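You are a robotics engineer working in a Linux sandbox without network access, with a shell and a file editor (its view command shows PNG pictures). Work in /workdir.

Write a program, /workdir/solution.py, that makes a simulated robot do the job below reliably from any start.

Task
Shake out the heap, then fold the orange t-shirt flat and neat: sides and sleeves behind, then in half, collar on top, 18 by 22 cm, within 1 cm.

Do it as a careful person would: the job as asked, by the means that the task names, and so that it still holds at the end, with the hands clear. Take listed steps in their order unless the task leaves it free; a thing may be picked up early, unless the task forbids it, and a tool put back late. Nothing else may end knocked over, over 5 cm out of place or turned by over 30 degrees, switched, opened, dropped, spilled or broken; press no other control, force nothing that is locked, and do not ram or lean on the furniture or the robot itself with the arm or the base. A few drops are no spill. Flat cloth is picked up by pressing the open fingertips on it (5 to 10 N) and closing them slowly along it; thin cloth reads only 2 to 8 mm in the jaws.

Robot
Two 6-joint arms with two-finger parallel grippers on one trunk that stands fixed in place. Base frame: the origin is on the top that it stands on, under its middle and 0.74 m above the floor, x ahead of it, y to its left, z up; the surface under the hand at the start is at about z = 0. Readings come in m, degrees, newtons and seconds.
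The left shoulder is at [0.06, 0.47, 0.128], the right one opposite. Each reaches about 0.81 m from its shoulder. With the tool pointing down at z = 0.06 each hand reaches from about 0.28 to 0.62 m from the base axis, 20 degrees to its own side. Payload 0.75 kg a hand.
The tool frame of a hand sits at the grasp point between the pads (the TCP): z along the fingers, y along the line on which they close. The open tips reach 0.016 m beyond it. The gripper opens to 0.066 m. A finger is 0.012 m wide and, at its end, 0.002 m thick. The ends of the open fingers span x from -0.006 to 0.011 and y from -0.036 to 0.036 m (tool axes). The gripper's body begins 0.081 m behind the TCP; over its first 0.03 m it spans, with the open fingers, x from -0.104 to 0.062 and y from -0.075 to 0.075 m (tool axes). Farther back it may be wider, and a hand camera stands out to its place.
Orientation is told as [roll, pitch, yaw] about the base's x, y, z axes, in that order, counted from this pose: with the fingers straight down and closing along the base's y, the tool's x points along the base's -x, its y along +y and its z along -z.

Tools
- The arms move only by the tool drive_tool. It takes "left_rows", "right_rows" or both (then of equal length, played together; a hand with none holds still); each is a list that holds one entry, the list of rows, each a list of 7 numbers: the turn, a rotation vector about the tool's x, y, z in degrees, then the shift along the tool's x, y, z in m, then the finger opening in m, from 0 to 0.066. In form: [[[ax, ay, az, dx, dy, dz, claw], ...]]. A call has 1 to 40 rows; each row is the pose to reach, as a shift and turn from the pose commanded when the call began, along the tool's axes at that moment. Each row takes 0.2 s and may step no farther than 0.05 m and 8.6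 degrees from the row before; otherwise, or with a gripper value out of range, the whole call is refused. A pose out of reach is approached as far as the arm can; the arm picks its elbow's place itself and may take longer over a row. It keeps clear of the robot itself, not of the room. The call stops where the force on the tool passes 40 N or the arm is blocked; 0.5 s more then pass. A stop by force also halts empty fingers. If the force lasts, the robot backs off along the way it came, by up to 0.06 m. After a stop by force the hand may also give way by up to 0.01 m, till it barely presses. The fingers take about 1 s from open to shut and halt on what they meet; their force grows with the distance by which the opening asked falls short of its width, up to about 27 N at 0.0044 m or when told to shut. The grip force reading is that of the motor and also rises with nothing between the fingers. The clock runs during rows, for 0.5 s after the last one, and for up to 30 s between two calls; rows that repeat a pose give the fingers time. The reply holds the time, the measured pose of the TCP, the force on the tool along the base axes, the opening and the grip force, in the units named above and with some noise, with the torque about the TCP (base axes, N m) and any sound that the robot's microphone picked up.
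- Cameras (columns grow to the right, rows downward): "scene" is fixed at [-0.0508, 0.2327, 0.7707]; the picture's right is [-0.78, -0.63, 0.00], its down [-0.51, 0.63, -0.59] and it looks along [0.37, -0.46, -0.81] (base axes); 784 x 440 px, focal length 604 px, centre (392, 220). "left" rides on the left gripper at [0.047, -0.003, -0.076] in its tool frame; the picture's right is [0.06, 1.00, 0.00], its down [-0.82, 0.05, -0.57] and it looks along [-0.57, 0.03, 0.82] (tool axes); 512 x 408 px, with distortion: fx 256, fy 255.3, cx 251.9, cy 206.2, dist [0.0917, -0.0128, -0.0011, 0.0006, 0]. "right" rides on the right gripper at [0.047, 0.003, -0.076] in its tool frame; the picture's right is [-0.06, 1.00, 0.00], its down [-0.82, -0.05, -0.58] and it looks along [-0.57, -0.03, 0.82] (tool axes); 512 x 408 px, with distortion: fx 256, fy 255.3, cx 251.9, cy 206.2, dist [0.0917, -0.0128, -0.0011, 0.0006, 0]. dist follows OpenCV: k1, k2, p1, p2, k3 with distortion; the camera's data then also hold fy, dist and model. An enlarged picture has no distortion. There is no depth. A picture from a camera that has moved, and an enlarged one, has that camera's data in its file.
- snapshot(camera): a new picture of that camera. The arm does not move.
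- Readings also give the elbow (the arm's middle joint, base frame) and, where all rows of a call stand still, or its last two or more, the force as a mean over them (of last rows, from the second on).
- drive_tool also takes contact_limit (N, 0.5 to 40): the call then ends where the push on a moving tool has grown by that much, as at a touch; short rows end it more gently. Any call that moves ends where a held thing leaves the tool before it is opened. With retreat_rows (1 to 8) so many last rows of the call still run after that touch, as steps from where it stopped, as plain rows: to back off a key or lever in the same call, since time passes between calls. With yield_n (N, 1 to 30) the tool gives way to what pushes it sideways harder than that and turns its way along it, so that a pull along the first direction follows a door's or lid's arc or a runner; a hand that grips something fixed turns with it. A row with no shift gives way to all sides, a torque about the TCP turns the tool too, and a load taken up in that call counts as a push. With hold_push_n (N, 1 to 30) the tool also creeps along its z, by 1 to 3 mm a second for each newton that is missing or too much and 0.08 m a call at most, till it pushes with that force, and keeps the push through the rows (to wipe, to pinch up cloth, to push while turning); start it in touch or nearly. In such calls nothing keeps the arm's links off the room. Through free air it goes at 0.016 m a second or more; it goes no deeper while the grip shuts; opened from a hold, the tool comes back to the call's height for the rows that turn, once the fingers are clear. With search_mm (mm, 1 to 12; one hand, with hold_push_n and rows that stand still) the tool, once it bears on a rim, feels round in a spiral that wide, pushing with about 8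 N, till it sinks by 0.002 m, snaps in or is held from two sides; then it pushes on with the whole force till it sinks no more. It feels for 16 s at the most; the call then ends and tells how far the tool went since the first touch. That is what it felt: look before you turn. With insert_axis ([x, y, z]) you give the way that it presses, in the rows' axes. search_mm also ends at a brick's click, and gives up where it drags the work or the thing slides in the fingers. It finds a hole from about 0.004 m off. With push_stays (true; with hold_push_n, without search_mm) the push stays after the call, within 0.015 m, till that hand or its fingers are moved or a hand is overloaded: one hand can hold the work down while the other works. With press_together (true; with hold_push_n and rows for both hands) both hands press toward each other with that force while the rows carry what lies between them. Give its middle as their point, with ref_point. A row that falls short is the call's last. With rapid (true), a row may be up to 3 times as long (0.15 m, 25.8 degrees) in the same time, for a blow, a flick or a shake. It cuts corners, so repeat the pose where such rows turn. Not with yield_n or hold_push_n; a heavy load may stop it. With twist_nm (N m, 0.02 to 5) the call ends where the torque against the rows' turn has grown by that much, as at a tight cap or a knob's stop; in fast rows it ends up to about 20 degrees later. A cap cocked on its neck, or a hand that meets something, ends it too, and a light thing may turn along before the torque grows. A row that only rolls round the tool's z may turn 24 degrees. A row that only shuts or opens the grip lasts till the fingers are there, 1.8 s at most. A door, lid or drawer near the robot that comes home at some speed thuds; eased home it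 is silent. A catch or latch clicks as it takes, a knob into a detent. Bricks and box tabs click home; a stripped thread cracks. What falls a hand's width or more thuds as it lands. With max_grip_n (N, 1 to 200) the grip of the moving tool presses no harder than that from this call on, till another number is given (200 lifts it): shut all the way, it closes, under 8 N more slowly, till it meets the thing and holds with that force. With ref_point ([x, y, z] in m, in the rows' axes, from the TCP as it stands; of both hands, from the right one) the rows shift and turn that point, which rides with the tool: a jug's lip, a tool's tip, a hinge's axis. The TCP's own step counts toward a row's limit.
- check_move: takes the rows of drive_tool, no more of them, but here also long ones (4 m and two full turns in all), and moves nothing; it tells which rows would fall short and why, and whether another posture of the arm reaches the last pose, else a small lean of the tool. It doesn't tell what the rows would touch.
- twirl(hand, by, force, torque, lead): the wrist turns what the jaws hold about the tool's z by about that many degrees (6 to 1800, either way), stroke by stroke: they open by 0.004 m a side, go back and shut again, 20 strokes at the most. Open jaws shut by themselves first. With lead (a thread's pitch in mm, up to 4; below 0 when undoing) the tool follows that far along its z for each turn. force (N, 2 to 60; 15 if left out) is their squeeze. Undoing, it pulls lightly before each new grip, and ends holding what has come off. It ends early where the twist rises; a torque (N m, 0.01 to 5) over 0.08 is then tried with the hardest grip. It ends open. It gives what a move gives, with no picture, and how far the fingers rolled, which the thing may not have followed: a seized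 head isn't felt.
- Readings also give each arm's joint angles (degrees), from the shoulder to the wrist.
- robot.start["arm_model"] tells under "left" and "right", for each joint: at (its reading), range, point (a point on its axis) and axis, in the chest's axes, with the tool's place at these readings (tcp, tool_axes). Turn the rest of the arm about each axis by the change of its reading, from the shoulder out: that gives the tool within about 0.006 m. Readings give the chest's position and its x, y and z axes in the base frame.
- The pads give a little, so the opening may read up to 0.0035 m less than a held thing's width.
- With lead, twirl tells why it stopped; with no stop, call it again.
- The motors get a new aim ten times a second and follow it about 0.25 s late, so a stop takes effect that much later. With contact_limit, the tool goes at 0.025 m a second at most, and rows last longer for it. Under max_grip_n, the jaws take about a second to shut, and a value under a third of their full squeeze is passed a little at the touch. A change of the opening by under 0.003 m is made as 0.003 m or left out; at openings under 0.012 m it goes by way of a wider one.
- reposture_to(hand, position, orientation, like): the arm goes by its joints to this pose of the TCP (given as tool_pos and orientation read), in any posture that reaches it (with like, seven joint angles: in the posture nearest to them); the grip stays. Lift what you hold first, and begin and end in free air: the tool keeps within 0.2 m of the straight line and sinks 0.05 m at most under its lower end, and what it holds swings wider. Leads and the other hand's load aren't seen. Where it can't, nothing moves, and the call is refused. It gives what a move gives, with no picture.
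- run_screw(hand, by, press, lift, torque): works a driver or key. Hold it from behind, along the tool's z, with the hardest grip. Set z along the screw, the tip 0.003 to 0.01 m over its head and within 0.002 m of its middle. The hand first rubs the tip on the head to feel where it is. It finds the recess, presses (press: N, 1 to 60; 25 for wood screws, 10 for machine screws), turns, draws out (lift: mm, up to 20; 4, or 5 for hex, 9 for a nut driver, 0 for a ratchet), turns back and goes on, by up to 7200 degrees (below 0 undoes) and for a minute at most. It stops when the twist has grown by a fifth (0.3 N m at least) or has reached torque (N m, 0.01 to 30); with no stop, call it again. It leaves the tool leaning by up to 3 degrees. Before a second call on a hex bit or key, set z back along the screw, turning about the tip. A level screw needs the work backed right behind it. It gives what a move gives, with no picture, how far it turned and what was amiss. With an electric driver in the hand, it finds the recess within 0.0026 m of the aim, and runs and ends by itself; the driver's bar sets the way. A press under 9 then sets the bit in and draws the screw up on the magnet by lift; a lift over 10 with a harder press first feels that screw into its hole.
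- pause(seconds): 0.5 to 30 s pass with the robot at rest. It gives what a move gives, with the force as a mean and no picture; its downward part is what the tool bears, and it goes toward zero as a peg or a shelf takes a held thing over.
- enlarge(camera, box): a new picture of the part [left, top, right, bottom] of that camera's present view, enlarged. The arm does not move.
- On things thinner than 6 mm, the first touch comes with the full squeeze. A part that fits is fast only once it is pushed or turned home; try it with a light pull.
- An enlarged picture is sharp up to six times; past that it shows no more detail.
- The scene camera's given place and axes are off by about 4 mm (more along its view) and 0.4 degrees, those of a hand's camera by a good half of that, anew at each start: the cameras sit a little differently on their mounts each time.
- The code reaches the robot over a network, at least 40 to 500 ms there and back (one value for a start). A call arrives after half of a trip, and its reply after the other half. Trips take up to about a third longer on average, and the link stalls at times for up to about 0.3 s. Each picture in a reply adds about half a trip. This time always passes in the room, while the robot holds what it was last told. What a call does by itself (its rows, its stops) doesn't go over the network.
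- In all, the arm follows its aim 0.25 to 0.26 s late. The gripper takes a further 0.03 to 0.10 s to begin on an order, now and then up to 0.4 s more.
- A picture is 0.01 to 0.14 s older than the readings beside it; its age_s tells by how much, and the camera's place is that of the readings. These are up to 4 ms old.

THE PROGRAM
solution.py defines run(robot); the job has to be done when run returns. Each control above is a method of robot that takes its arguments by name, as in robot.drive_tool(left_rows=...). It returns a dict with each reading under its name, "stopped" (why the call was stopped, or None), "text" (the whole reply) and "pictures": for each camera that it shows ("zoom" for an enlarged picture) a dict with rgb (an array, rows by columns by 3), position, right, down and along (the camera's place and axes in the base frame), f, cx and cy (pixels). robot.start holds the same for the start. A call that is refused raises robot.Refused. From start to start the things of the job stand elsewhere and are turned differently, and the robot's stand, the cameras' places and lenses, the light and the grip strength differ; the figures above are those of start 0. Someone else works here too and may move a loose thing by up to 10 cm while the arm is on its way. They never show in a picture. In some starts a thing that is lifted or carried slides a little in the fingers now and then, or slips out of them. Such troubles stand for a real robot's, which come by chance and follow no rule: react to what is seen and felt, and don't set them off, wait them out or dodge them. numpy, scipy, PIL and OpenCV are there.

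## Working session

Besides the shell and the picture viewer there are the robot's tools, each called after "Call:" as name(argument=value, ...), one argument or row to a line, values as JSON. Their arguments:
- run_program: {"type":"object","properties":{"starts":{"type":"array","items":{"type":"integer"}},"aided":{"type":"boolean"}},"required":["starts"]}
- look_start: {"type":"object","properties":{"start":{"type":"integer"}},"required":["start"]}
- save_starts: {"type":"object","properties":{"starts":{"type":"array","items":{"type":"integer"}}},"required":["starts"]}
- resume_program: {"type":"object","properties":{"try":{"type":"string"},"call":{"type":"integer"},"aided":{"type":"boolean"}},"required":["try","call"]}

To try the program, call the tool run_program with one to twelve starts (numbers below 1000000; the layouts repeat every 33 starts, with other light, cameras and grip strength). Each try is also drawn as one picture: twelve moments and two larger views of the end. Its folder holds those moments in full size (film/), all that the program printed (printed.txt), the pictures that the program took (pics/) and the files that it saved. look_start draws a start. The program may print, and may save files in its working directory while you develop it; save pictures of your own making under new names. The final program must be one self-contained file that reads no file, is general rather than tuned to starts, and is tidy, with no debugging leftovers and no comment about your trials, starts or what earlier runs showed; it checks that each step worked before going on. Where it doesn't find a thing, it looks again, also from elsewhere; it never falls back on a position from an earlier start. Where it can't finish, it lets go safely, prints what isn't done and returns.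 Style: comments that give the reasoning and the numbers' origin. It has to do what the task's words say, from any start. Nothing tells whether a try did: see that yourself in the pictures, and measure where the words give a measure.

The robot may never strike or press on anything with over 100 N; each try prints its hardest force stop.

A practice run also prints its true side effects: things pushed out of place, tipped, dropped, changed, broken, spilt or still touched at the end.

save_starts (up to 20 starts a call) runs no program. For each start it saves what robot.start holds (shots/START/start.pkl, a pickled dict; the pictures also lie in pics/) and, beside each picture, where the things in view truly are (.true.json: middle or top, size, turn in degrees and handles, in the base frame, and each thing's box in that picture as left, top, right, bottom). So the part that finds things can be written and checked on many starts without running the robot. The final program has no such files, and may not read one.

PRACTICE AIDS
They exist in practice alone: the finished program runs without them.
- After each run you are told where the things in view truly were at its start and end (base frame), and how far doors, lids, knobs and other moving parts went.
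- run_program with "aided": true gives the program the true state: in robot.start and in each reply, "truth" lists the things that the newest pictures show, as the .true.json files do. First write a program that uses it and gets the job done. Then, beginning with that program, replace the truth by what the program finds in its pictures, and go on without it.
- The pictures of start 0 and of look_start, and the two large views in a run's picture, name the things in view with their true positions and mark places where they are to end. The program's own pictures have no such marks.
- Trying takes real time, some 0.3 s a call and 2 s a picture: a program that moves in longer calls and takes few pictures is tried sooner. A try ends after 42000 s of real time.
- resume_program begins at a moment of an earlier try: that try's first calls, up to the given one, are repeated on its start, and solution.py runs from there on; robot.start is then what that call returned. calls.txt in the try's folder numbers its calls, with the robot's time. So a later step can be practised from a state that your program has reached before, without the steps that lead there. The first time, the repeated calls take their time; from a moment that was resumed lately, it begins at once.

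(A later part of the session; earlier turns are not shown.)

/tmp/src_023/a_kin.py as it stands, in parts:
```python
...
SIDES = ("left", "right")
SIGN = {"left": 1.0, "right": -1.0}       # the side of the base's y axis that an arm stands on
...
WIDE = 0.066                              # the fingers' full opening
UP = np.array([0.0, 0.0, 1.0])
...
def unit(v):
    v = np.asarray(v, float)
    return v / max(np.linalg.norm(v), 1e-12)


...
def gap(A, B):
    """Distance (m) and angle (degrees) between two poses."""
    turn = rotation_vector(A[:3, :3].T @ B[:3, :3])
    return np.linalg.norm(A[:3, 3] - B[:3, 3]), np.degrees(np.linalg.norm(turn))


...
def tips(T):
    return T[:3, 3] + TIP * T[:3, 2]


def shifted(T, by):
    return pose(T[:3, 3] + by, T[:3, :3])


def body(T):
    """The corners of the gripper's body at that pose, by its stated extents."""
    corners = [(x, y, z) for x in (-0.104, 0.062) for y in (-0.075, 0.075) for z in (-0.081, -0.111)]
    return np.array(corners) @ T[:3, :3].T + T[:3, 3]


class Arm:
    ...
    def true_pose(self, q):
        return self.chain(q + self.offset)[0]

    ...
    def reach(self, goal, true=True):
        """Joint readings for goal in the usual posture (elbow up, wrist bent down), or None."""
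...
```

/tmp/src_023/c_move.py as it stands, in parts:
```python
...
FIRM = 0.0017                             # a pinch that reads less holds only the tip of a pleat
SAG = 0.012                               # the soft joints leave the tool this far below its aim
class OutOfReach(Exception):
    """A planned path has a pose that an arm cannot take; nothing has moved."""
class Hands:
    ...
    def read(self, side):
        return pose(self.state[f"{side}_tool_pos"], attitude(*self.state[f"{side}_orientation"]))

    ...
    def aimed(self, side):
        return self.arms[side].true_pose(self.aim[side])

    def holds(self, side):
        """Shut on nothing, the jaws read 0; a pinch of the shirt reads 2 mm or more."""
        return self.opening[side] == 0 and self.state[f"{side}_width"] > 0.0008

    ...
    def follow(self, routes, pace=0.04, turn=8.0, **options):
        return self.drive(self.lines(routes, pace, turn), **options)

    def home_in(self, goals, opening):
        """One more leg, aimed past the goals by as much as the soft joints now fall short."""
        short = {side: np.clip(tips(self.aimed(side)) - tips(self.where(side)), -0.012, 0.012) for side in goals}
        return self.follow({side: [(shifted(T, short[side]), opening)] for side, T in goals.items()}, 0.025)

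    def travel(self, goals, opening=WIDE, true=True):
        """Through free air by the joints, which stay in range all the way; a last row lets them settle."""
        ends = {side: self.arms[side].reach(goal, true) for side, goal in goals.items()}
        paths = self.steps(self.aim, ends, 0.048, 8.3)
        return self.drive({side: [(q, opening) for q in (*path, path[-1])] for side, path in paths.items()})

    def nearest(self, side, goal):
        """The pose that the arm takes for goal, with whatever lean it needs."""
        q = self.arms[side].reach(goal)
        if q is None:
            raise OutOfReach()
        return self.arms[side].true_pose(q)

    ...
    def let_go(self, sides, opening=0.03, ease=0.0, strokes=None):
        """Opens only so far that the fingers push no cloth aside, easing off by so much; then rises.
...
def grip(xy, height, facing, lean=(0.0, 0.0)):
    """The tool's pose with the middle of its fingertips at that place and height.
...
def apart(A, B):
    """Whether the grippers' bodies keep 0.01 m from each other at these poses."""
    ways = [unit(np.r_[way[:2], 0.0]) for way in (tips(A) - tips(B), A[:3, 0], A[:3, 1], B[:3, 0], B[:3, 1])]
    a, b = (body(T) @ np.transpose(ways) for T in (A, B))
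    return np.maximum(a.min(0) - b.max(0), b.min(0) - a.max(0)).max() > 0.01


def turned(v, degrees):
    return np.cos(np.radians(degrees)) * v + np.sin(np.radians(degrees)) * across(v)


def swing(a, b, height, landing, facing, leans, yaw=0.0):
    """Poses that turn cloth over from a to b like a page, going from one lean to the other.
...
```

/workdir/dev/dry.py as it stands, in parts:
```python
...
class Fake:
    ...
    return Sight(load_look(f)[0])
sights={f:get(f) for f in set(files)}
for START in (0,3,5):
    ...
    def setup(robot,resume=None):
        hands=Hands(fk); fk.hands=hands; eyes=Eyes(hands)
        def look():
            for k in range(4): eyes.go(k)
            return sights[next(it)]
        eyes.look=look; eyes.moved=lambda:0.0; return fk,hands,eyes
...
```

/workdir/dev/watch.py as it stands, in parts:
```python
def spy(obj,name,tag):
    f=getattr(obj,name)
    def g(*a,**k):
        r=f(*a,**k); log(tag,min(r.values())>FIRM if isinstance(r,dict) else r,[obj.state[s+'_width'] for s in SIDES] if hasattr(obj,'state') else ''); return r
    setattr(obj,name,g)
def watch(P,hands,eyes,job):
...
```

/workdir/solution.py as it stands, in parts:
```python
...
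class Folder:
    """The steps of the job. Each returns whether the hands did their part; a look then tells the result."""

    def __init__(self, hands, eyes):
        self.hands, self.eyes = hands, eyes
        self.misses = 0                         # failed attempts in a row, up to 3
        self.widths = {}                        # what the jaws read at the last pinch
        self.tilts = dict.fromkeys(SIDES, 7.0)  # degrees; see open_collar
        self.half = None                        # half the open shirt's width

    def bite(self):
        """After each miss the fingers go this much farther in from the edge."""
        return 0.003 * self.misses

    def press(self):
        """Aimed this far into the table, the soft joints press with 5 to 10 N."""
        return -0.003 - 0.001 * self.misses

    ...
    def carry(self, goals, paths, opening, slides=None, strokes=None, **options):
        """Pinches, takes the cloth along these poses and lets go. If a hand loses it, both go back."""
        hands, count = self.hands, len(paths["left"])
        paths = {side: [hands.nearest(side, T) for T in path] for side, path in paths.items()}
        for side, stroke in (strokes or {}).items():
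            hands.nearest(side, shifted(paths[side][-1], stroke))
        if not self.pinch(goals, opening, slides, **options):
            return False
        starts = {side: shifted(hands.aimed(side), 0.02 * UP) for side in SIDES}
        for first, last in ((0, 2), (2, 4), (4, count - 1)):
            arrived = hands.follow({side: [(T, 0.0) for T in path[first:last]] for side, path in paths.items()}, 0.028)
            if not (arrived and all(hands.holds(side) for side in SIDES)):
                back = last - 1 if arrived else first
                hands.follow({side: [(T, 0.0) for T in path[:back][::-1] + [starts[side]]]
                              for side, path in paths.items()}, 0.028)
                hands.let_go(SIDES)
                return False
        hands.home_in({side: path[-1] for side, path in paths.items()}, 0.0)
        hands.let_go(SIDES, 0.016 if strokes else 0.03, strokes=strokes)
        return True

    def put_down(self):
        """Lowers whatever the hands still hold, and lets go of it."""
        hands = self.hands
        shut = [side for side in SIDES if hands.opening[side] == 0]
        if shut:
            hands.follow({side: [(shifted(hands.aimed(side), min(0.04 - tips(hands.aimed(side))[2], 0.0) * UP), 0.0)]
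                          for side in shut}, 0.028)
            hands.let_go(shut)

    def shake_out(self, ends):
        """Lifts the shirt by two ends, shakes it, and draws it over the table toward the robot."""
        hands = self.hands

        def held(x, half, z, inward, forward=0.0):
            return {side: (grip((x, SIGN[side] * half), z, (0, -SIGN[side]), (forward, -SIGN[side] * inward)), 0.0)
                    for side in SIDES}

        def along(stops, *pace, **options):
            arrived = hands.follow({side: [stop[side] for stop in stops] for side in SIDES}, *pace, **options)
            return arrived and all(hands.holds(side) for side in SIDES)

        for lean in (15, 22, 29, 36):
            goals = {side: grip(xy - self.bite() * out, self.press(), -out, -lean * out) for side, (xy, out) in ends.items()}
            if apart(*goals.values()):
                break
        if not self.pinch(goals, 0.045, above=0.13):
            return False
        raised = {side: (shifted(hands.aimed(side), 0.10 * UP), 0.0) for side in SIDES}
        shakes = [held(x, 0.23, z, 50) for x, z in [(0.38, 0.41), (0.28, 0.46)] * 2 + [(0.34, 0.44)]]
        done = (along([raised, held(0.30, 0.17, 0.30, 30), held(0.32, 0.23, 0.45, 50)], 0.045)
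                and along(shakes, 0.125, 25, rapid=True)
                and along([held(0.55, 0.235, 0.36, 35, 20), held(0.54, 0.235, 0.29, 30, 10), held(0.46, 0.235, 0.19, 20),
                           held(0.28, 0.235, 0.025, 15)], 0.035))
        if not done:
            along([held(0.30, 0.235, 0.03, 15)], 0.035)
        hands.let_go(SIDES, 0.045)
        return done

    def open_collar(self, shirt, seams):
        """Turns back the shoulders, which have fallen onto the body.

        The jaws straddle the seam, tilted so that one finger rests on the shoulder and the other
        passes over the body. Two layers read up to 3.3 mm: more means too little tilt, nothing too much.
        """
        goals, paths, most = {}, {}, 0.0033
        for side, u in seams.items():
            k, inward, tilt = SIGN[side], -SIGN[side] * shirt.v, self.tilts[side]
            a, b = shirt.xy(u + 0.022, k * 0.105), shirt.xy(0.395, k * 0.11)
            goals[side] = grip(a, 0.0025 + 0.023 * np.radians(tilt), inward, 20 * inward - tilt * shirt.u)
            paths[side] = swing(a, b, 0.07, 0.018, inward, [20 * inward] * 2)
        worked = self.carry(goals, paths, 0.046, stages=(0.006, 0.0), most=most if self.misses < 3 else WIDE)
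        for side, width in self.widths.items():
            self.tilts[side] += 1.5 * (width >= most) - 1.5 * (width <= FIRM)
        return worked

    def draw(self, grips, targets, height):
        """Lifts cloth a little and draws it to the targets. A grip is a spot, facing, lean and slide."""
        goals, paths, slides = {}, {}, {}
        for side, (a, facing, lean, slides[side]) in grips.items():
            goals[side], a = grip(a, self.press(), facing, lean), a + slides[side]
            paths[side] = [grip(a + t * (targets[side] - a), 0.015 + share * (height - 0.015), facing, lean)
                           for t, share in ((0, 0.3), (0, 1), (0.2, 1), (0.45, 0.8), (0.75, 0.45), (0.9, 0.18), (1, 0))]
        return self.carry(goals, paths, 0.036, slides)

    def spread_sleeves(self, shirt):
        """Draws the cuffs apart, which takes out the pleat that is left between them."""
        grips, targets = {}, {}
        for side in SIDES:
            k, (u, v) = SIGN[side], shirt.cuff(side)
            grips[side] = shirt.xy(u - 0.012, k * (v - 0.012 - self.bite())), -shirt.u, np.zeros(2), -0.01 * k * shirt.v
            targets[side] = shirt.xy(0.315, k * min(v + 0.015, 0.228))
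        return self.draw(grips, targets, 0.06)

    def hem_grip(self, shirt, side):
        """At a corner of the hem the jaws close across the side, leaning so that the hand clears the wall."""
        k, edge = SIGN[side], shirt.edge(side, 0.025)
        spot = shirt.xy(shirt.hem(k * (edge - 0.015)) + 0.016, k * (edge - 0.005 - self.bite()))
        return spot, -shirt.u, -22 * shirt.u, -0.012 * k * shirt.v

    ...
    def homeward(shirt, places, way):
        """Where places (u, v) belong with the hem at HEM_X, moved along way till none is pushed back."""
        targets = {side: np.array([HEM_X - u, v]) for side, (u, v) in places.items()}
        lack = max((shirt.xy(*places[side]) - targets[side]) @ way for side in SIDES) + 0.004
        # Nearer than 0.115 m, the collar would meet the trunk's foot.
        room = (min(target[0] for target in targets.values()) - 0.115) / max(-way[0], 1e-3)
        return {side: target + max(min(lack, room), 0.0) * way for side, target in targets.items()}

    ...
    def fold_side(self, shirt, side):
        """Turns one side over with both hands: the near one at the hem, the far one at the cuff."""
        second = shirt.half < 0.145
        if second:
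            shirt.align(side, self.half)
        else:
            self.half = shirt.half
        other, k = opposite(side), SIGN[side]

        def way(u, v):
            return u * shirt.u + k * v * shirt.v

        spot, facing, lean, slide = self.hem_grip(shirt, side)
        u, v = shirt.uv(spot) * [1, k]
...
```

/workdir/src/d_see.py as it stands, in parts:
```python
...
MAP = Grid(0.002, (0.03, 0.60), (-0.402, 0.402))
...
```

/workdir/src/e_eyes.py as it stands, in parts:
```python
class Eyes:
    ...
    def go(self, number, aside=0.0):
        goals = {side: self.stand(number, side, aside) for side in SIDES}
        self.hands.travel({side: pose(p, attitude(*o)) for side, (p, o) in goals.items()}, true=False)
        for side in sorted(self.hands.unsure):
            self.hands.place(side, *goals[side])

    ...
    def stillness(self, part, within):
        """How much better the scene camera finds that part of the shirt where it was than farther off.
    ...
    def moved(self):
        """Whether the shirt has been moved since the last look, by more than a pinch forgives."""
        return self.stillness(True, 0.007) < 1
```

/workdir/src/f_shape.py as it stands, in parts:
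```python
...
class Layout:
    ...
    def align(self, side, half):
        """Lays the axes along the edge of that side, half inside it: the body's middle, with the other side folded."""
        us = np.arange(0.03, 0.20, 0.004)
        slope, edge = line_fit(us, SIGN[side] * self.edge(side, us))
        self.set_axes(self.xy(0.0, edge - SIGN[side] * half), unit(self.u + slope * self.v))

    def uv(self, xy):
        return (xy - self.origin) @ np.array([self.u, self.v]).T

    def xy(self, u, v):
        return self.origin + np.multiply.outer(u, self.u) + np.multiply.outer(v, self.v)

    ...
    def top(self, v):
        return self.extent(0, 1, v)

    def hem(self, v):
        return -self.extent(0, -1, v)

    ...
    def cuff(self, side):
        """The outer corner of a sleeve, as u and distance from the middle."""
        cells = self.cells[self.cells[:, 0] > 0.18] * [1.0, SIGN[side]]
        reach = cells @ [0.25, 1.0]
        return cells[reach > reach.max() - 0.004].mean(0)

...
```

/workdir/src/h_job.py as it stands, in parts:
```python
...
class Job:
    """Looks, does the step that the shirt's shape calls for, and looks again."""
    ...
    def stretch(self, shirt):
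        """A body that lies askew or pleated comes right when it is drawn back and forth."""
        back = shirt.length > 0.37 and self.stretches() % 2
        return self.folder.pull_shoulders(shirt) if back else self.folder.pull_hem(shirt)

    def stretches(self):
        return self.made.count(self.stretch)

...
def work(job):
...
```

```bash
cd /workdir; cat > src/g_work.py <<'E'


# ---------------------------------------------------------------- the work

WIDTH, LENGTH, TOLERANCE = 0.18, 0.22, 0.01         # the packet that the task asks for
STRIP = WIDTH - 0.007                     # the side folds flatten and spread under the upper half
HEM_X = 0.53                              # with the hem here, both hands reach all that they have to
DROP = -0.005                             # a smoothing stroke sinks by this much, as the pleat gives way

# The shirt is about 0.316 m wide and 0.43 m long. Its cuffs' outer corners are 0.32 m from the hem
# and 0.24 m from the middle, and its shoulders' seams about 0.39 m from the hem. Spots on it are
# measured from its outline; these sizes only tell where a part belongs once it is spread.


def opposite(side):
    return SIDES[side == "left"]


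class Folder:
    """The steps of the job. Each returns whether the hands did their part; a look then tells the result."""

    def __init__(self, hands, eyes):
        self.hands, self.eyes = hands, eyes
        self.misses = 0                         # failed attempts in a row, up to 3
        self.openings = 0                       # attempts at open_collar
        self.dragged = False                    # whether the last of them took the body along
        self.half = None                        # half the open shirt's width

    def bite(self):
        """After each miss the fingers go this much farther in from the edge."""
        return 0.003 * self.misses

    def press(self):
        """Aimed this far into the table, the soft joints press with 5 to 10 N."""
        return -0.003 - 0.001 * self.misses

    def pinch(self, goals, opening, slides=None, above=0.08, stand=0, stages=(0.0,), reading=(FIRM, WIDE)):
        """Sets the open fingertips on the cloth and shuts them. Lets go again unless all read within reading."""
        hands = self.hands
        goals = {side: hands.nearest(side, T) for side, T in goals.items()}
        if not apart(*goals.values()):
            raise OutOfReach()
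        # A leaning finger touches with its corner, 0.008 m from its middle.
        goals = {side: shifted(T, 0.008 * abs(T[2, 0]) * UP) for side, T in goals.items()}

        def over(height):
            return {side: shifted(T, height * UP) for side, T in goals.items()}

        self.eyes.go(stand)
        # One arm travels at a time, as their ways may cross. Just over the cloth, the readings
        # tell how far the soft joints fall short, and the last stretch makes up for that.
        down = (all(hands.travel({side: T}, opening) for side, T in over(above).items())
                and hands.follow({side: [(T, opening)] for side, T in over(0.028).items()}, 0.025)
                and all(hands.home_in(over(height), opening) for height in stages))
        if down and not self.eyes.moved():
            widths = hands.shut(slides or dict.fromkeys(SIDES, (0.0, 0.0)))
            if all(reading[0] < width < reading[1] for width in widths.values()):
                return True
        hands.let_go(SIDES, opening, ease=SAG)
        return False

    def carry(self, goals, paths, opening, slides=None, strokes=None, check=lambda: True, **options):
        """Pinches, takes the cloth along these poses and lets go.

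        Both hands go back if one loses the cloth, or if check fails once it is lifted.
        """
        hands, count = self.hands, len(paths["left"])
        paths = {side: [hands.nearest(side, T) for T in path] for side, path in paths.items()}
        for side, stroke in (strokes or {}).items():
            hands.nearest(side, shifted(paths[side][-1], stroke))
        if not self.pinch(goals, opening, slides, **options):
            return False
        starts = {side: shifted(hands.aimed(side), 0.02 * UP) for side in SIDES}
        for first, last in ((0, 2), (2, 4), (4, count - 1)):
            arrived = hands.follow({side: [(T, 0.0) for T in path[first:last]] for side, path in paths.items()}, 0.028)
            if not (arrived and all(hands.holds(side) for side in SIDES) and (first > 0 or check())):
                back = last - 1 if arrived else first
                hands.follow({side: [(T, 0.0) for T in path[:back][::-1] + [starts[side]]]
                              for side, path in paths.items()}, 0.028)
                hands.let_go(SIDES)
                return False
        hands.home_in({side: path[-1] for side, path in paths.items()}, 0.0)
        hands.let_go(SIDES, 0.016 if strokes else 0.03, strokes=strokes)
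        return True

    def put_down(self):
        """Lowers whatever the hands still hold, and lets go of it."""
        hands = self.hands
        shut = [side for side in SIDES if hands.opening[side] == 0]
        if shut:
            hands.follow({side: [(shifted(hands.aimed(side), min(0.04 - tips(hands.aimed(side))[2], 0.0) * UP), 0.0)]
                          for side in shut}, 0.028)
            hands.let_go(shut)

    def shake_out(self, ends):
        """Lifts the shirt by two ends, shakes it, and draws it over the table toward the robot.

        The ends that stick out of the heap are the sleeves. Held 0.46 m apart, just under their
        span, and 0.45 m high, the shirt hangs free and the shakes undo its twists. Drawn in from
        near the wall, it comes to lie with the hem away from the robot.
        """
        hands = self.hands

        def held(x, half, z, inward, forward=0.0):
            return {side: (grip((x, SIGN[side] * half), z, (0, -SIGN[side]), (forward, -SIGN[side] * inward)), 0.0)
                    for side in SIDES}

        def along(stops, *pace, **options):
            arrived = hands.follow({side: [stop[side] for stop in stops] for side in SIDES}, *pace, **options)
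            return arrived and all(hands.holds(side) for side in SIDES)

        # The heap is small, so the hands lean apart till their bodies clear each other.
        for lean in (15, 22, 29, 36):
            goals = {side: grip(xy - self.bite() * out, self.press(), -out, -lean * out) for side, (xy, out) in ends.items()}
            if apart(*goals.values()):
                break
        if not self.pinch(goals, 0.045, above=0.13):
            return False
        raised = {side: (shifted(hands.aimed(side), 0.10 * UP), 0.0) for side in SIDES}
        shakes = [held(x, 0.23, z, 50) for x, z in [(0.38, 0.41), (0.28, 0.46)] * 2 + [(0.34, 0.44)]]
        done = (along([raised, held(0.30, 0.17, 0.30, 30), held(0.32, 0.23, 0.45, 50)], 0.045)
                and along(shakes, 0.125, 25, rapid=True)
                and along([held(0.55, 0.235, 0.36, 35, 20), held(0.54, 0.235, 0.29, 30, 10), held(0.46, 0.235, 0.19, 20),
                           held(0.28, 0.235, 0.025, 15)], 0.035))
        if not done:
            along([held(0.30, 0.235, 0.03, 15)], 0.035)
        hands.let_go(SIDES, 0.045)
        return done

    def open_collar(self, shirt, seams):
        """Turns back the shoulders, which have fallen onto the body.

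        The jaws straddle the seam, tilted by 7 degrees so that one finger rests on the shoulder and
        the other passes over the body. Two layers read up to 3.3 mm. If that grip fails, the tool
        slides as the jaws shut, so that the finger over the body stays and cannot gather it; the
        shoulder may then double up in the jaws and read a little more.
        """
        grips = [(0.0, 0.0053, 0.0033)] + [(0.02, 0.0065, 0.0039), (0.014, 0.0053, 0.0039)] * self.openings
        slide, height, most = grips[self.openings]
        goals, paths, self.openings = {}, {}, self.openings + 1
        for side, u in seams.items():
            k, inward = SIGN[side], -SIGN[side] * shirt.v
            a, b = shirt.xy(u + 0.022, k * 0.105), shirt.xy(0.395, k * 0.11)
            goals[side] = grip(a, height, inward, 20 * inward - 7 * shirt.u)
            paths[side] = swing(a - slide * shirt.u, b, 0.07, 0.018, inward, [20 * inward] * 2)

        def body_stays():
            # A pinch alone shifts the hem by less than half the opening. A body that is caught
            # is drawn askew, and then matches no better at its place than anywhere else.
            self.dragged = self.eyes.stillness(shirt.uv(MAP.xy)[..., 0] < 0.13, 0.025) < 1.3
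            return not self.dragged

        return self.carry(goals, paths, 0.046, dict.fromkeys(SIDES, -slide * shirt.u), check=body_stays,
                          stages=(0.006, 0.0), reading=(0.001, most))

    def draw(self, grips, targets, height):
        """Lifts cloth a little and draws it to the targets. A grip is a spot, facing, lean and slide."""
        goals, paths, slides = {}, {}, {}
        for side, (a, facing, lean, slides[side]) in grips.items():
            goals[side], a = grip(a, self.press(), facing, lean), a + slides[side]
            paths[side] = [grip(a + t * (targets[side] - a), 0.015 + share * (height - 0.015), facing, lean)
                           for t, share in ((0, 0.3), (0, 1), (0.2, 1), (0.45, 0.8), (0.75, 0.45), (0.9, 0.18), (1, 0))]
        return self.carry(goals, paths, 0.036, slides)

    def spread_sleeves(self, shirt):
        """Draws the cuffs apart, which takes out the pleat that is left between them."""
        grips, targets = {}, {}
        for side in SIDES:
            k, (u, v) = SIGN[side], shirt.cuff(side)
            grips[side] = shirt.xy(u - 0.012, k * (v - 0.012 - self.bite())), -shirt.u, np.zeros(2), -0.01 * k * shirt.v
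            targets[side] = shirt.xy(0.315, k * min(v + 0.015, 0.228))
        return self.draw(grips, targets, 0.06)

    def hem_grip(self, shirt, side):
        """At a corner of the hem the jaws close across the side, leaning so that the hand clears the wall.

        The tool slides inward as they shut, so that the inner finger hardly drags the cloth.
        """
        k, edge = SIGN[side], shirt.edge(side, 0.025)
        spot = shirt.xy(shirt.hem(k * (edge - 0.015)) + 0.016, k * (edge - 0.005 - self.bite()))
        return spot, -shirt.u, -22 * shirt.u, -0.012 * k * shirt.v

    @staticmethod
    def homeward(shirt, places, way):
        """Where places (u, v) belong with the hem at HEM_X, moved along way till none is pushed back."""
        targets = {side: np.array([HEM_X - u, v]) for side, (u, v) in places.items()}
        lack = max((shirt.xy(*places[side]) - targets[side]) @ way for side in SIDES) + 0.004
        # The trunk's foot and the wall leave room for the hands from x = 0.115 to 0.555 m.
        room = min(0.555 - x if way[0] > 0 else x - 0.115 for x, _ in targets.values())
        return {side: target + max(min(lack, room), 0.0) * way for side, target in targets.items()}

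    def pull_hem(self, shirt, least=0.0):
        """Draws the hem away from the robot, with its corners at least so far from the middle."""
        grips, places = {side: self.hem_grip(shirt, side) for side in SIDES}, {}
        for side, (spot, _, _, slide) in grips.items():
            u, v = shirt.uv(spot + 0.7 * slide)
            places[side] = u, SIGN[side] * max(abs(v), least)
        return self.draw(grips, self.homeward(shirt, places, -shirt.u), 0.03)

    def pull_shoulders(self, shirt):
        """Draws the shoulders toward the robot. The jaws close across their seams, which slope by 25 degrees."""
        grips, places = {}, {}
        for side in SIDES:
            k = SIGN[side]
            v = min(0.15, shirt.edge(side, 0.33) - 0.02)
            u, facing = shirt.top(k * v) - 0.008 - self.bite(), unit(0.47 * shirt.u - k * shirt.v)
            grips[side] = shirt.xy(u, k * v), facing, 15 * facing, -0.008 * shirt.u
            places[side] = max(u - 0.008, 0.378), k * (v + 0.004)
        return self.draw(grips, self.homeward(shirt, places, shirt.u), 0.06)

    def fold_side(self, shirt, side):
        """Turns one side over with both hands: the near one at the hem, the far one at the cuff.

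        Each hand takes its spot to the mirror image across the crease, but stops short by what the
        crease's roll and the last stroke take up: 0.022 m at the hem, 0.027 m at the thicker sleeve.
        """
        other, k, crease = opposite(side), SIGN[side], STRIP / 2
        second = shirt.half < 0.145
        if second:
            # The second crease makes up for the first, but only in part, as a roll's rim is vague.
            shirt.align(side, self.half)
            crease += 0.6 * np.clip(crease - np.median(shirt.edge(other, np.linspace(0.05, 0.35, 16))), -0.012, 0.012)
        else:
            self.half = shirt.half

        def way(u, v):
            return u * shirt.u + k * v * shirt.v

        spot, facing, lean, slide = self.hem_grip(shirt, side)
        u, v = shirt.uv(spot + slide) * [1, k]
        goals, slides = {side: grip(spot, self.press(), facing, lean)}, {side: slide}
        paths = {side: swing(spot + slide, shirt.xy(u, k * (2 * crease - v + 0.022)), 0.042, 0.024, facing, [lean, lean])}

        # The far hand reaches across, facing out along the sleeve's lower edge at 40 degrees, and
        # leans as far as its arm needs. It turns with the sleeve, so that the cuff lands untwisted.
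        out, into = turned(np.array([0.0, 1.0]), 40), turned(np.array([0.0, 1.0]), 130)
        spot = shirt.cuff(side) - (0.016 + self.bite()) * out + 0.006 * into
        u, v = spot + 0.012 * into
        a, b = shirt.xy(*spot * [1, k]), shirt.xy(u, k * (2 * crease - v + 0.027))
        facing, slides[other] = way(*out), 0.008 * way(*into)
        for lean in (25, 30, 35, 40, 45):
            goals[other] = grip(a, self.press(), facing, lean * facing)
            q = self.hands.arms[other].reach(goals[other])
            if q is not None and gap(self.hands.arms[other].true_pose(q), goals[other])[1] < 1:
                break
        # The second cuff lands on the first, 0.01 m higher.
        paths[other] = swing(a + slides[other], b, 0.55 * (v - crease), 0.034 if second else 0.024, facing,
                             [lean * facing, 40 * facing], -k * 90)
        strokes = {side: np.r_[way(0, -0.03), DROP], other: np.r_[-0.03 * facing, DROP]}
        return self.carry(goals, paths, 0.036, slides, strokes, stand=1)

    def fold_half(self, strip):
        """Turns the collar's half over onto the hem's, which brings the front and the collar on top.

        The jaws straddle the shoulders' seams near the strip's corners, so as to take all layers.
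        The cloth under the inner finger goes to its mirror image across the crease, short by the
        0.027 m that the roll takes up, and lands on the 0.03 m of the lower half. The hands are only
        0.14 m apart, so they lean away from each other.
        """
        edges = {side: np.median(strip.edge(side, np.linspace(0.36, 0.39, 7))) for side in SIDES}
        half, opening, goals, paths = sum(edges.values()) / 2, 0.042, {}, {}
        for side in SIDES:
            k, inward, margin = SIGN[side], -SIGN[side] * strip.v, 0.016 + self.bite()
            v = k * (edges[side] - margin)
            u = strip.top(v) - 0.012 - self.bite()
            a, b = strip.xy(u, v), strip.xy(2 * LENGTH - (u - opening / 2) + 0.027, k * (half - margin))
            goals[side] = grip(a, self.press() + 0.003, inward, 28 * inward)
            paths[side] = swing(a, b, 0.1, 0.036, inward, [28 * inward] * 2)
        return self.carry(goals, paths, opening, dict.fromkeys(SIDES, -0.007 * strip.u),
                          dict.fromkeys(SIDES, np.r_[-0.02 * strip.u, DROP]))
E
python3 - <<'E'
p='/workdir/src/h_job.py'; s=open(p).read()
s=s.replace('''        """A body that lies askew or pleated comes right when it is drawn back and forth."""
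        back = shirt.length > 0.37 and self.stretches() % 2
        return self.folder.pull_shoulders(shirt) if back else self.folder.pull_hem(shirt)''','''        """A body that lies askew or pleated comes right when it is drawn back and forth, at its full width."""
        back = shirt.length > 0.37 and self.stretches() % 2
        return self.folder.pull_shoulders(shirt) if back else self.folder.pull_hem(shirt, least=0.141)''')
open(p,'w').write(s)
E
cat > dev/x15.py <<'E'
def run(robot):
    P,hands,eyes=setup(robot); job=Job(hands,eyes); watch(P,hands,eyes,job)
    work(job)
E
sed -i 's#f=getattr(obj,name)#f=getattr(obj,name)#; s#log(tag,min(r.values())>FIRM if isinstance(r,dict) else r,#log(tag,min(r.values())>FIRM if isinstance(r,dict) else r,#' dev/watch.py
sed -i 's/^sights={f:get(f)/Eyes.stillness=lambda s,*a:3.0\nsights={f:get(f)/' dev/dry.py
bash dev/mk.sh dev/x15.py; timeout 500 python3 dev/dry.py dev/x15.py runs/023_start69/look*.pkl 2>&1 | tail -8
```

```text
STEP fold_half half 0.083 len 0.430 crooked 0.003 at [0.529 0.003] turn -2.6 over 0.01 0.002 size [0.171 0.429] white 0 rect [0.173 0.437]
STEP end half 0.086 len 0.215 crooked 0.004 at [0.529 0.004] turn -3.7 over 0.003 0.002 size [0.175 0.215] white 1671 rect [0.178 0.218]
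The shirt is folded to 17.5 by 21.5 cm.
0 ok 858 4.5
The shirt is folded to 17.5 by 21.5 cm.
3 ok 858 4.6
The shirt is folded to 17.5 by 21.5 cm.
5 ok 858 5.1
```

Call:
run_program(
  starts=[72,73,74,75,76,77,78,79,80,81,52,56],
  aided=true,
)

```text
start 72: the program ran to its end; ended at 445 s after 242 calls; force stops 0; side effects: none; picture: runs/045_start72/film.png
truly, at the start (base frame, m): orange t-shirt middle [0.315, -0.018, 0.032], its own corners (two of the hem, then the upper outer ends) [[0.236, -0.023, 0.001], [0.308, -0.014, 0.001], [0.365, -0.116, 0.001], [0.259, 0.059, 0.001]], the middle of its top edge [0.399, -0.04, 0.005], 20% lying open
truly, at the end (base frame, m): orange t-shirt middle [0.404, -0.002, 0.014], its own corners (two of the hem, then the upper outer ends) [[0.514, 0.042, 0.013], [0.515, -0.034, 0.019], [0.371, 0.0, 0.008], [0.419, -0.068, 0.016]], the middle of its top edge [0.493, 0.005, 0.013], 26% lying open
The shirt is folded to 18.5 by 21.1 cm.

start 73: the program ran to its end; ended at 334 s after 228 calls; force stops 0; side effects: none; picture: runs/045_start73/film.png
truly, at the start (base frame, m): orange t-shirt middle [0.313, 0.021, 0.032], its own corners (two of the hem, then the upper outer ends) [[0.236, 0.004, 0.001], [0.306, 0.023, 0.001], [0.378, -0.069, 0.001], [0.247, 0.088, 0.001]], the middle of its top edge [0.4, 0.011, 0.005], 20% lying open
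truly, at the end (base frame, m): orange t-shirt middle [0.402, 0.001, 0.016], its own corners (two of the hem, then the upper outer ends) [[0.514, 0.028, 0.022], [0.52, -0.015, 0.015], [0.376, 0.018, 0.014], [0.41, -0.025, 0.021]], the middle of its top edge [0.476, -0.011, 0.011], 27% lying open
The shirt is folded to 17.4 by 22.2 cm.

start 74: the program ran to its end; ended at 839 s after 623 calls; force stops 0; side effects: none; picture: runs/045_start74/film.png
truly, at the start (base frame, m): orange t-shirt middle [0.336, 0.028, 0.032], its own corners (two of the hem, then the upper outer ends) [[0.257, 0.04, 0.001], [0.33, 0.033, 0.001], [0.365, -0.078, 0.001], [0.297, 0.115, 0.001]], the middle of its top edge [0.413, -0.01, 0.005], 21% lying open
truly, at the end (base frame, m): orange t-shirt middle [0.396, 0.002, 0.007], its own corners (two of the hem, then the upper outer ends) [[0.539, 0.15, 0.013], [0.559, -0.151, 0.002], [0.315, -0.234, 0.01], [0.338, 0.231, 0.003]], the middle of its top edge [0.4, 0.006, 0.019], 58% lying open
Not done: the shirt is not folded; the step 'stretch' was as far as it got.

start 75: the program ran to its end; ended at 699 s after 502 calls; force stops 1, the hardest at 40 N; side effects: none; picture: runs/045_start75/film.png
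truly, at the start (base frame, m): orange t-shirt middle [0.279, 0.018, 0.032], its own corners (two of the hem, then the upper outer ends) [[0.2, 0.021, 0.001], [0.273, 0.022, 0.001], [0.318, -0.085, 0.001], [0.232, 0.1, 0.001]], the middle of its top edge [0.36, -0.013, 0.005], 21% lying open
truly, at the end (base frame, m): orange t-shirt middle [0.433, 0.0, 0.007], its own corners (two of the hem, then the upper outer ends) [[0.576, 0.162, 0.013], [0.604, -0.117, 0.012], [0.375, -0.24, 0.003], [0.365, 0.22, 0.004]], the middle of its top edge [0.452, 0.002, 0.015], 58% lying open
Not done: the shirt is not folded; the step 'open_collar' was as far as it got.

start 76: the program ran to its end; ended at 340 s after 228 calls; force stops 0; side effects: none; picture: runs/045_start76/film.png
truly, at the start (base frame, m): orange t-shirt middle [0.337, 0.076, 0.032], its own corners (two of the hem, then the upper outer ends) [[0.263, 0.046, 0.001], [0.329, 0.077, 0.001], [0.415, -0.002, 0.001], [0.26, 0.131, 0.001]], the middle of its top edge [0.424, 0.081, 0.005], 21% lying open
truly, at the end (base frame, m): orange t-shirt middle [0.399, 0.006, 0.014], its own corners (two of the hem, then the upper outer ends) [[0.528, 0.052, 0.013], [0.531, -0.012, 0.017], [0.359, -0.005, 0.02], [0.4, -0.027, 0.024]], the middle of its top edge [0.468, 0.004, 0.009], 29% lying open
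The shirt is folded to 18.5 by 22.8 cm.

start 77: the program ran to its end; ended at 360 s after 250 calls; force stops 0; side effects: none; picture: runs/045_start77/film.png
truly, at the start (base frame, m): orange t-shirt middle [0.293, -0.008, 0.032], its own corners (two of the hem, then the upper outer ends) [[0.215, -0.023, 0.001], [0.286, -0.006, 0.001], [0.354, -0.101, 0.001], [0.229, 0.061, 0.001]], the middle of its top edge [0.379, -0.021, 0.005], 21% lying open
truly, at the end (base frame, m): orange t-shirt middle [0.407, 0.006, 0.015], its own corners (two of the hem, then the upper outer ends) [[0.523, 0.027, 0.01], [0.53, -0.004, 0.016], [0.389, 0.01, 0.005], [0.406, -0.027, 0.017]], the middle of its top edge [0.476, -0.001, 0.019], 26% lying open
The shirt is folded to 17.2 by 21.9 cm.

start 78: the program ran to its end; ended at 382 s after 281 calls; force stops 0; side effects: none; picture: runs/045_start78/film.png
truly, at the start (base frame, m): orange t-shirt middle [0.194, -0.088, 0.032], its own corners (two of the hem, then the upper outer ends) [[0.115, -0.089, 0.001], [0.188, -0.084, 0.001], [0.24, -0.189, 0.001], [0.142, -0.009, 0.001]], the middle of its top edge [0.277, -0.114, 0.005], 21% lying open
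truly, at the end (base frame, m): orange t-shirt middle [0.427, -0.005, 0.008], its own corners (two of the hem, then the upper outer ends) [[0.58, 0.15, 0.012], [0.581, -0.144, 0.002], [0.395, -0.228, 0.003], [0.338, 0.217, 0.015]], the middle of its top edge [0.451, 0.013, 0.012], 58% lying open
Not done: the shirt is not folded; the step 'open_collar' was as far as it got.

start 79: the program ran to its end; ended at 315 s after 228 calls; force stops 0; side effects: none; picture: runs/045_start79/film.png
truly, at the start (base frame, m): orange t-shirt middle [0.33, 0.01, 0.032], its own corners (two of the hem, then the upper outer ends) [[0.256, 0.038, 0.001], [0.326, 0.016, 0.001], [0.336, -0.1, 0.001], [0.311, 0.103, 0.001]], the middle of its top edge [0.398, -0.044, 0.005], 21% lying open
truly, at the end (base frame, m): orange t-shirt middle [0.397, -0.003, 0.016], its own corners (two of the hem, then the upper outer ends) [[0.525, 0.025, 0.017], [0.518, -0.028, 0.019], [0.346, 0.007, 0.01], [0.383, -0.026, 0.029]], the middle of its top edge [0.476, -0.008, 0.015], 27% lying open
The shirt is folded to 17.4 by 22.5 cm.

start 80: the program ran to its end; ended at 885 s after 615 calls; force stops 0; side effects: none; picture: runs/045_start80/film.png
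truly, at the start (base frame, m): orange t-shirt middle [0.261, -0.063, 0.032], its own corners (two of the hem, then the upper outer ends) [[0.187, -0.035, 0.001], [0.257, -0.057, 0.001], [0.266, -0.173, 0.001], [0.243, 0.03, 0.001]], the middle of its top edge [0.329, -0.118, 0.005], 21% lying open
truly, at the end (base frame, m): orange t-shirt middle [0.378, 0.001, 0.006], its own corners (two of the hem, then the upper outer ends) [[0.558, 0.134, 0.006], [0.552, -0.149, 0.012], [0.31, -0.236, 0.005], [0.308, 0.236, 0.012]], the middle of its top edge [0.387, 0.004, 0.017], 66% lying open
Not done: the shirt is not folded; the step 'stretch' was as far as it got.

start 81: the program ran to its end; ended at 419 s after 250 calls; force stops 0; side effects: none; picture: runs/045_start81/film.png
truly, at the start (base frame, m): orange t-shirt middle [0.194, 0.081, 0.032], its own corners (two of the hem, then the upper outer ends) [[0.123, 0.045, 0.001], [0.186, 0.081, 0.001], [0.279, 0.01, 0.001], [0.113, 0.129, 0.001]], the middle of its top edge [0.28, 0.094, 0.005], 21% lying open
truly, at the end (base frame, m): orange t-shirt middle [0.4, 0.002, 0.014], its own corners (two of the hem, then the upper outer ends) [[0.519, 0.034, 0.013], [0.524, -0.013, 0.016], [0.37, 0.013, 0.011], [0.381, -0.031, 0.027]], the middle of its top edge [0.477, -0.006, 0.011], 28% lying open
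The shirt is folded to 18.4 by 22.2 cm.

start 52: the program ran to its end; ended at 322 s after 231 calls; force stops 0; side effects: none; picture: runs/045_start52/film.png
truly, at the start (base frame, m): orange t-shirt middle [0.334, 0.101, 0.032], its own corners (two of the hem, then the upper outer ends) [[0.256, 0.117, 0.001], [0.329, 0.106, 0.001], [0.357, -0.007, 0.001], [0.301, 0.19, 0.001]], the middle of its top edge [0.41, 0.058, 0.005], 21% lying open
truly, at the end (base frame, m): orange t-shirt middle [0.394, -0.01, 0.015], its own corners (two of the hem, then the upper outer ends) [[0.512, 0.024, 0.011], [0.517, -0.028, 0.014], [0.34, 0.011, 0.013], [0.387, -0.032, 0.017]], the middle of its top edge [0.473, -0.021, 0.014], 27% lying open
The shirt is folded to 17.6 by 22.3 cm.

start 56: the program ran to its end; ended at 395 s after 270 calls; force stops 0; side effects: none; picture: runs/045_start56/film.png
truly, at the start (base frame, m): orange t-shirt middle [0.333, 0.027, 0.032], its own corners (two of the hem, then the upper outer ends) [[0.256, 0.045, 0.001], [0.328, 0.032, 0.001], [0.354, -0.081, 0.001], [0.302, 0.116, 0.001]], the middle of its top edge [0.408, -0.018, 0.005], 21% lying open
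truly, at the end (base frame, m): orange t-shirt middle [0.394, -0.004, 0.013], its own corners (two of the hem, then the upper outer ends) [[0.513, 0.029, 0.017], [0.523, -0.046, 0.014], [0.366, 0.032, 0.015], [0.382, -0.043, 0.017]], the middle of its top edge [0.474, -0.006, 0.01], 29% lying open
The shirt is folded to 18.7 by 22.0 cm.
```

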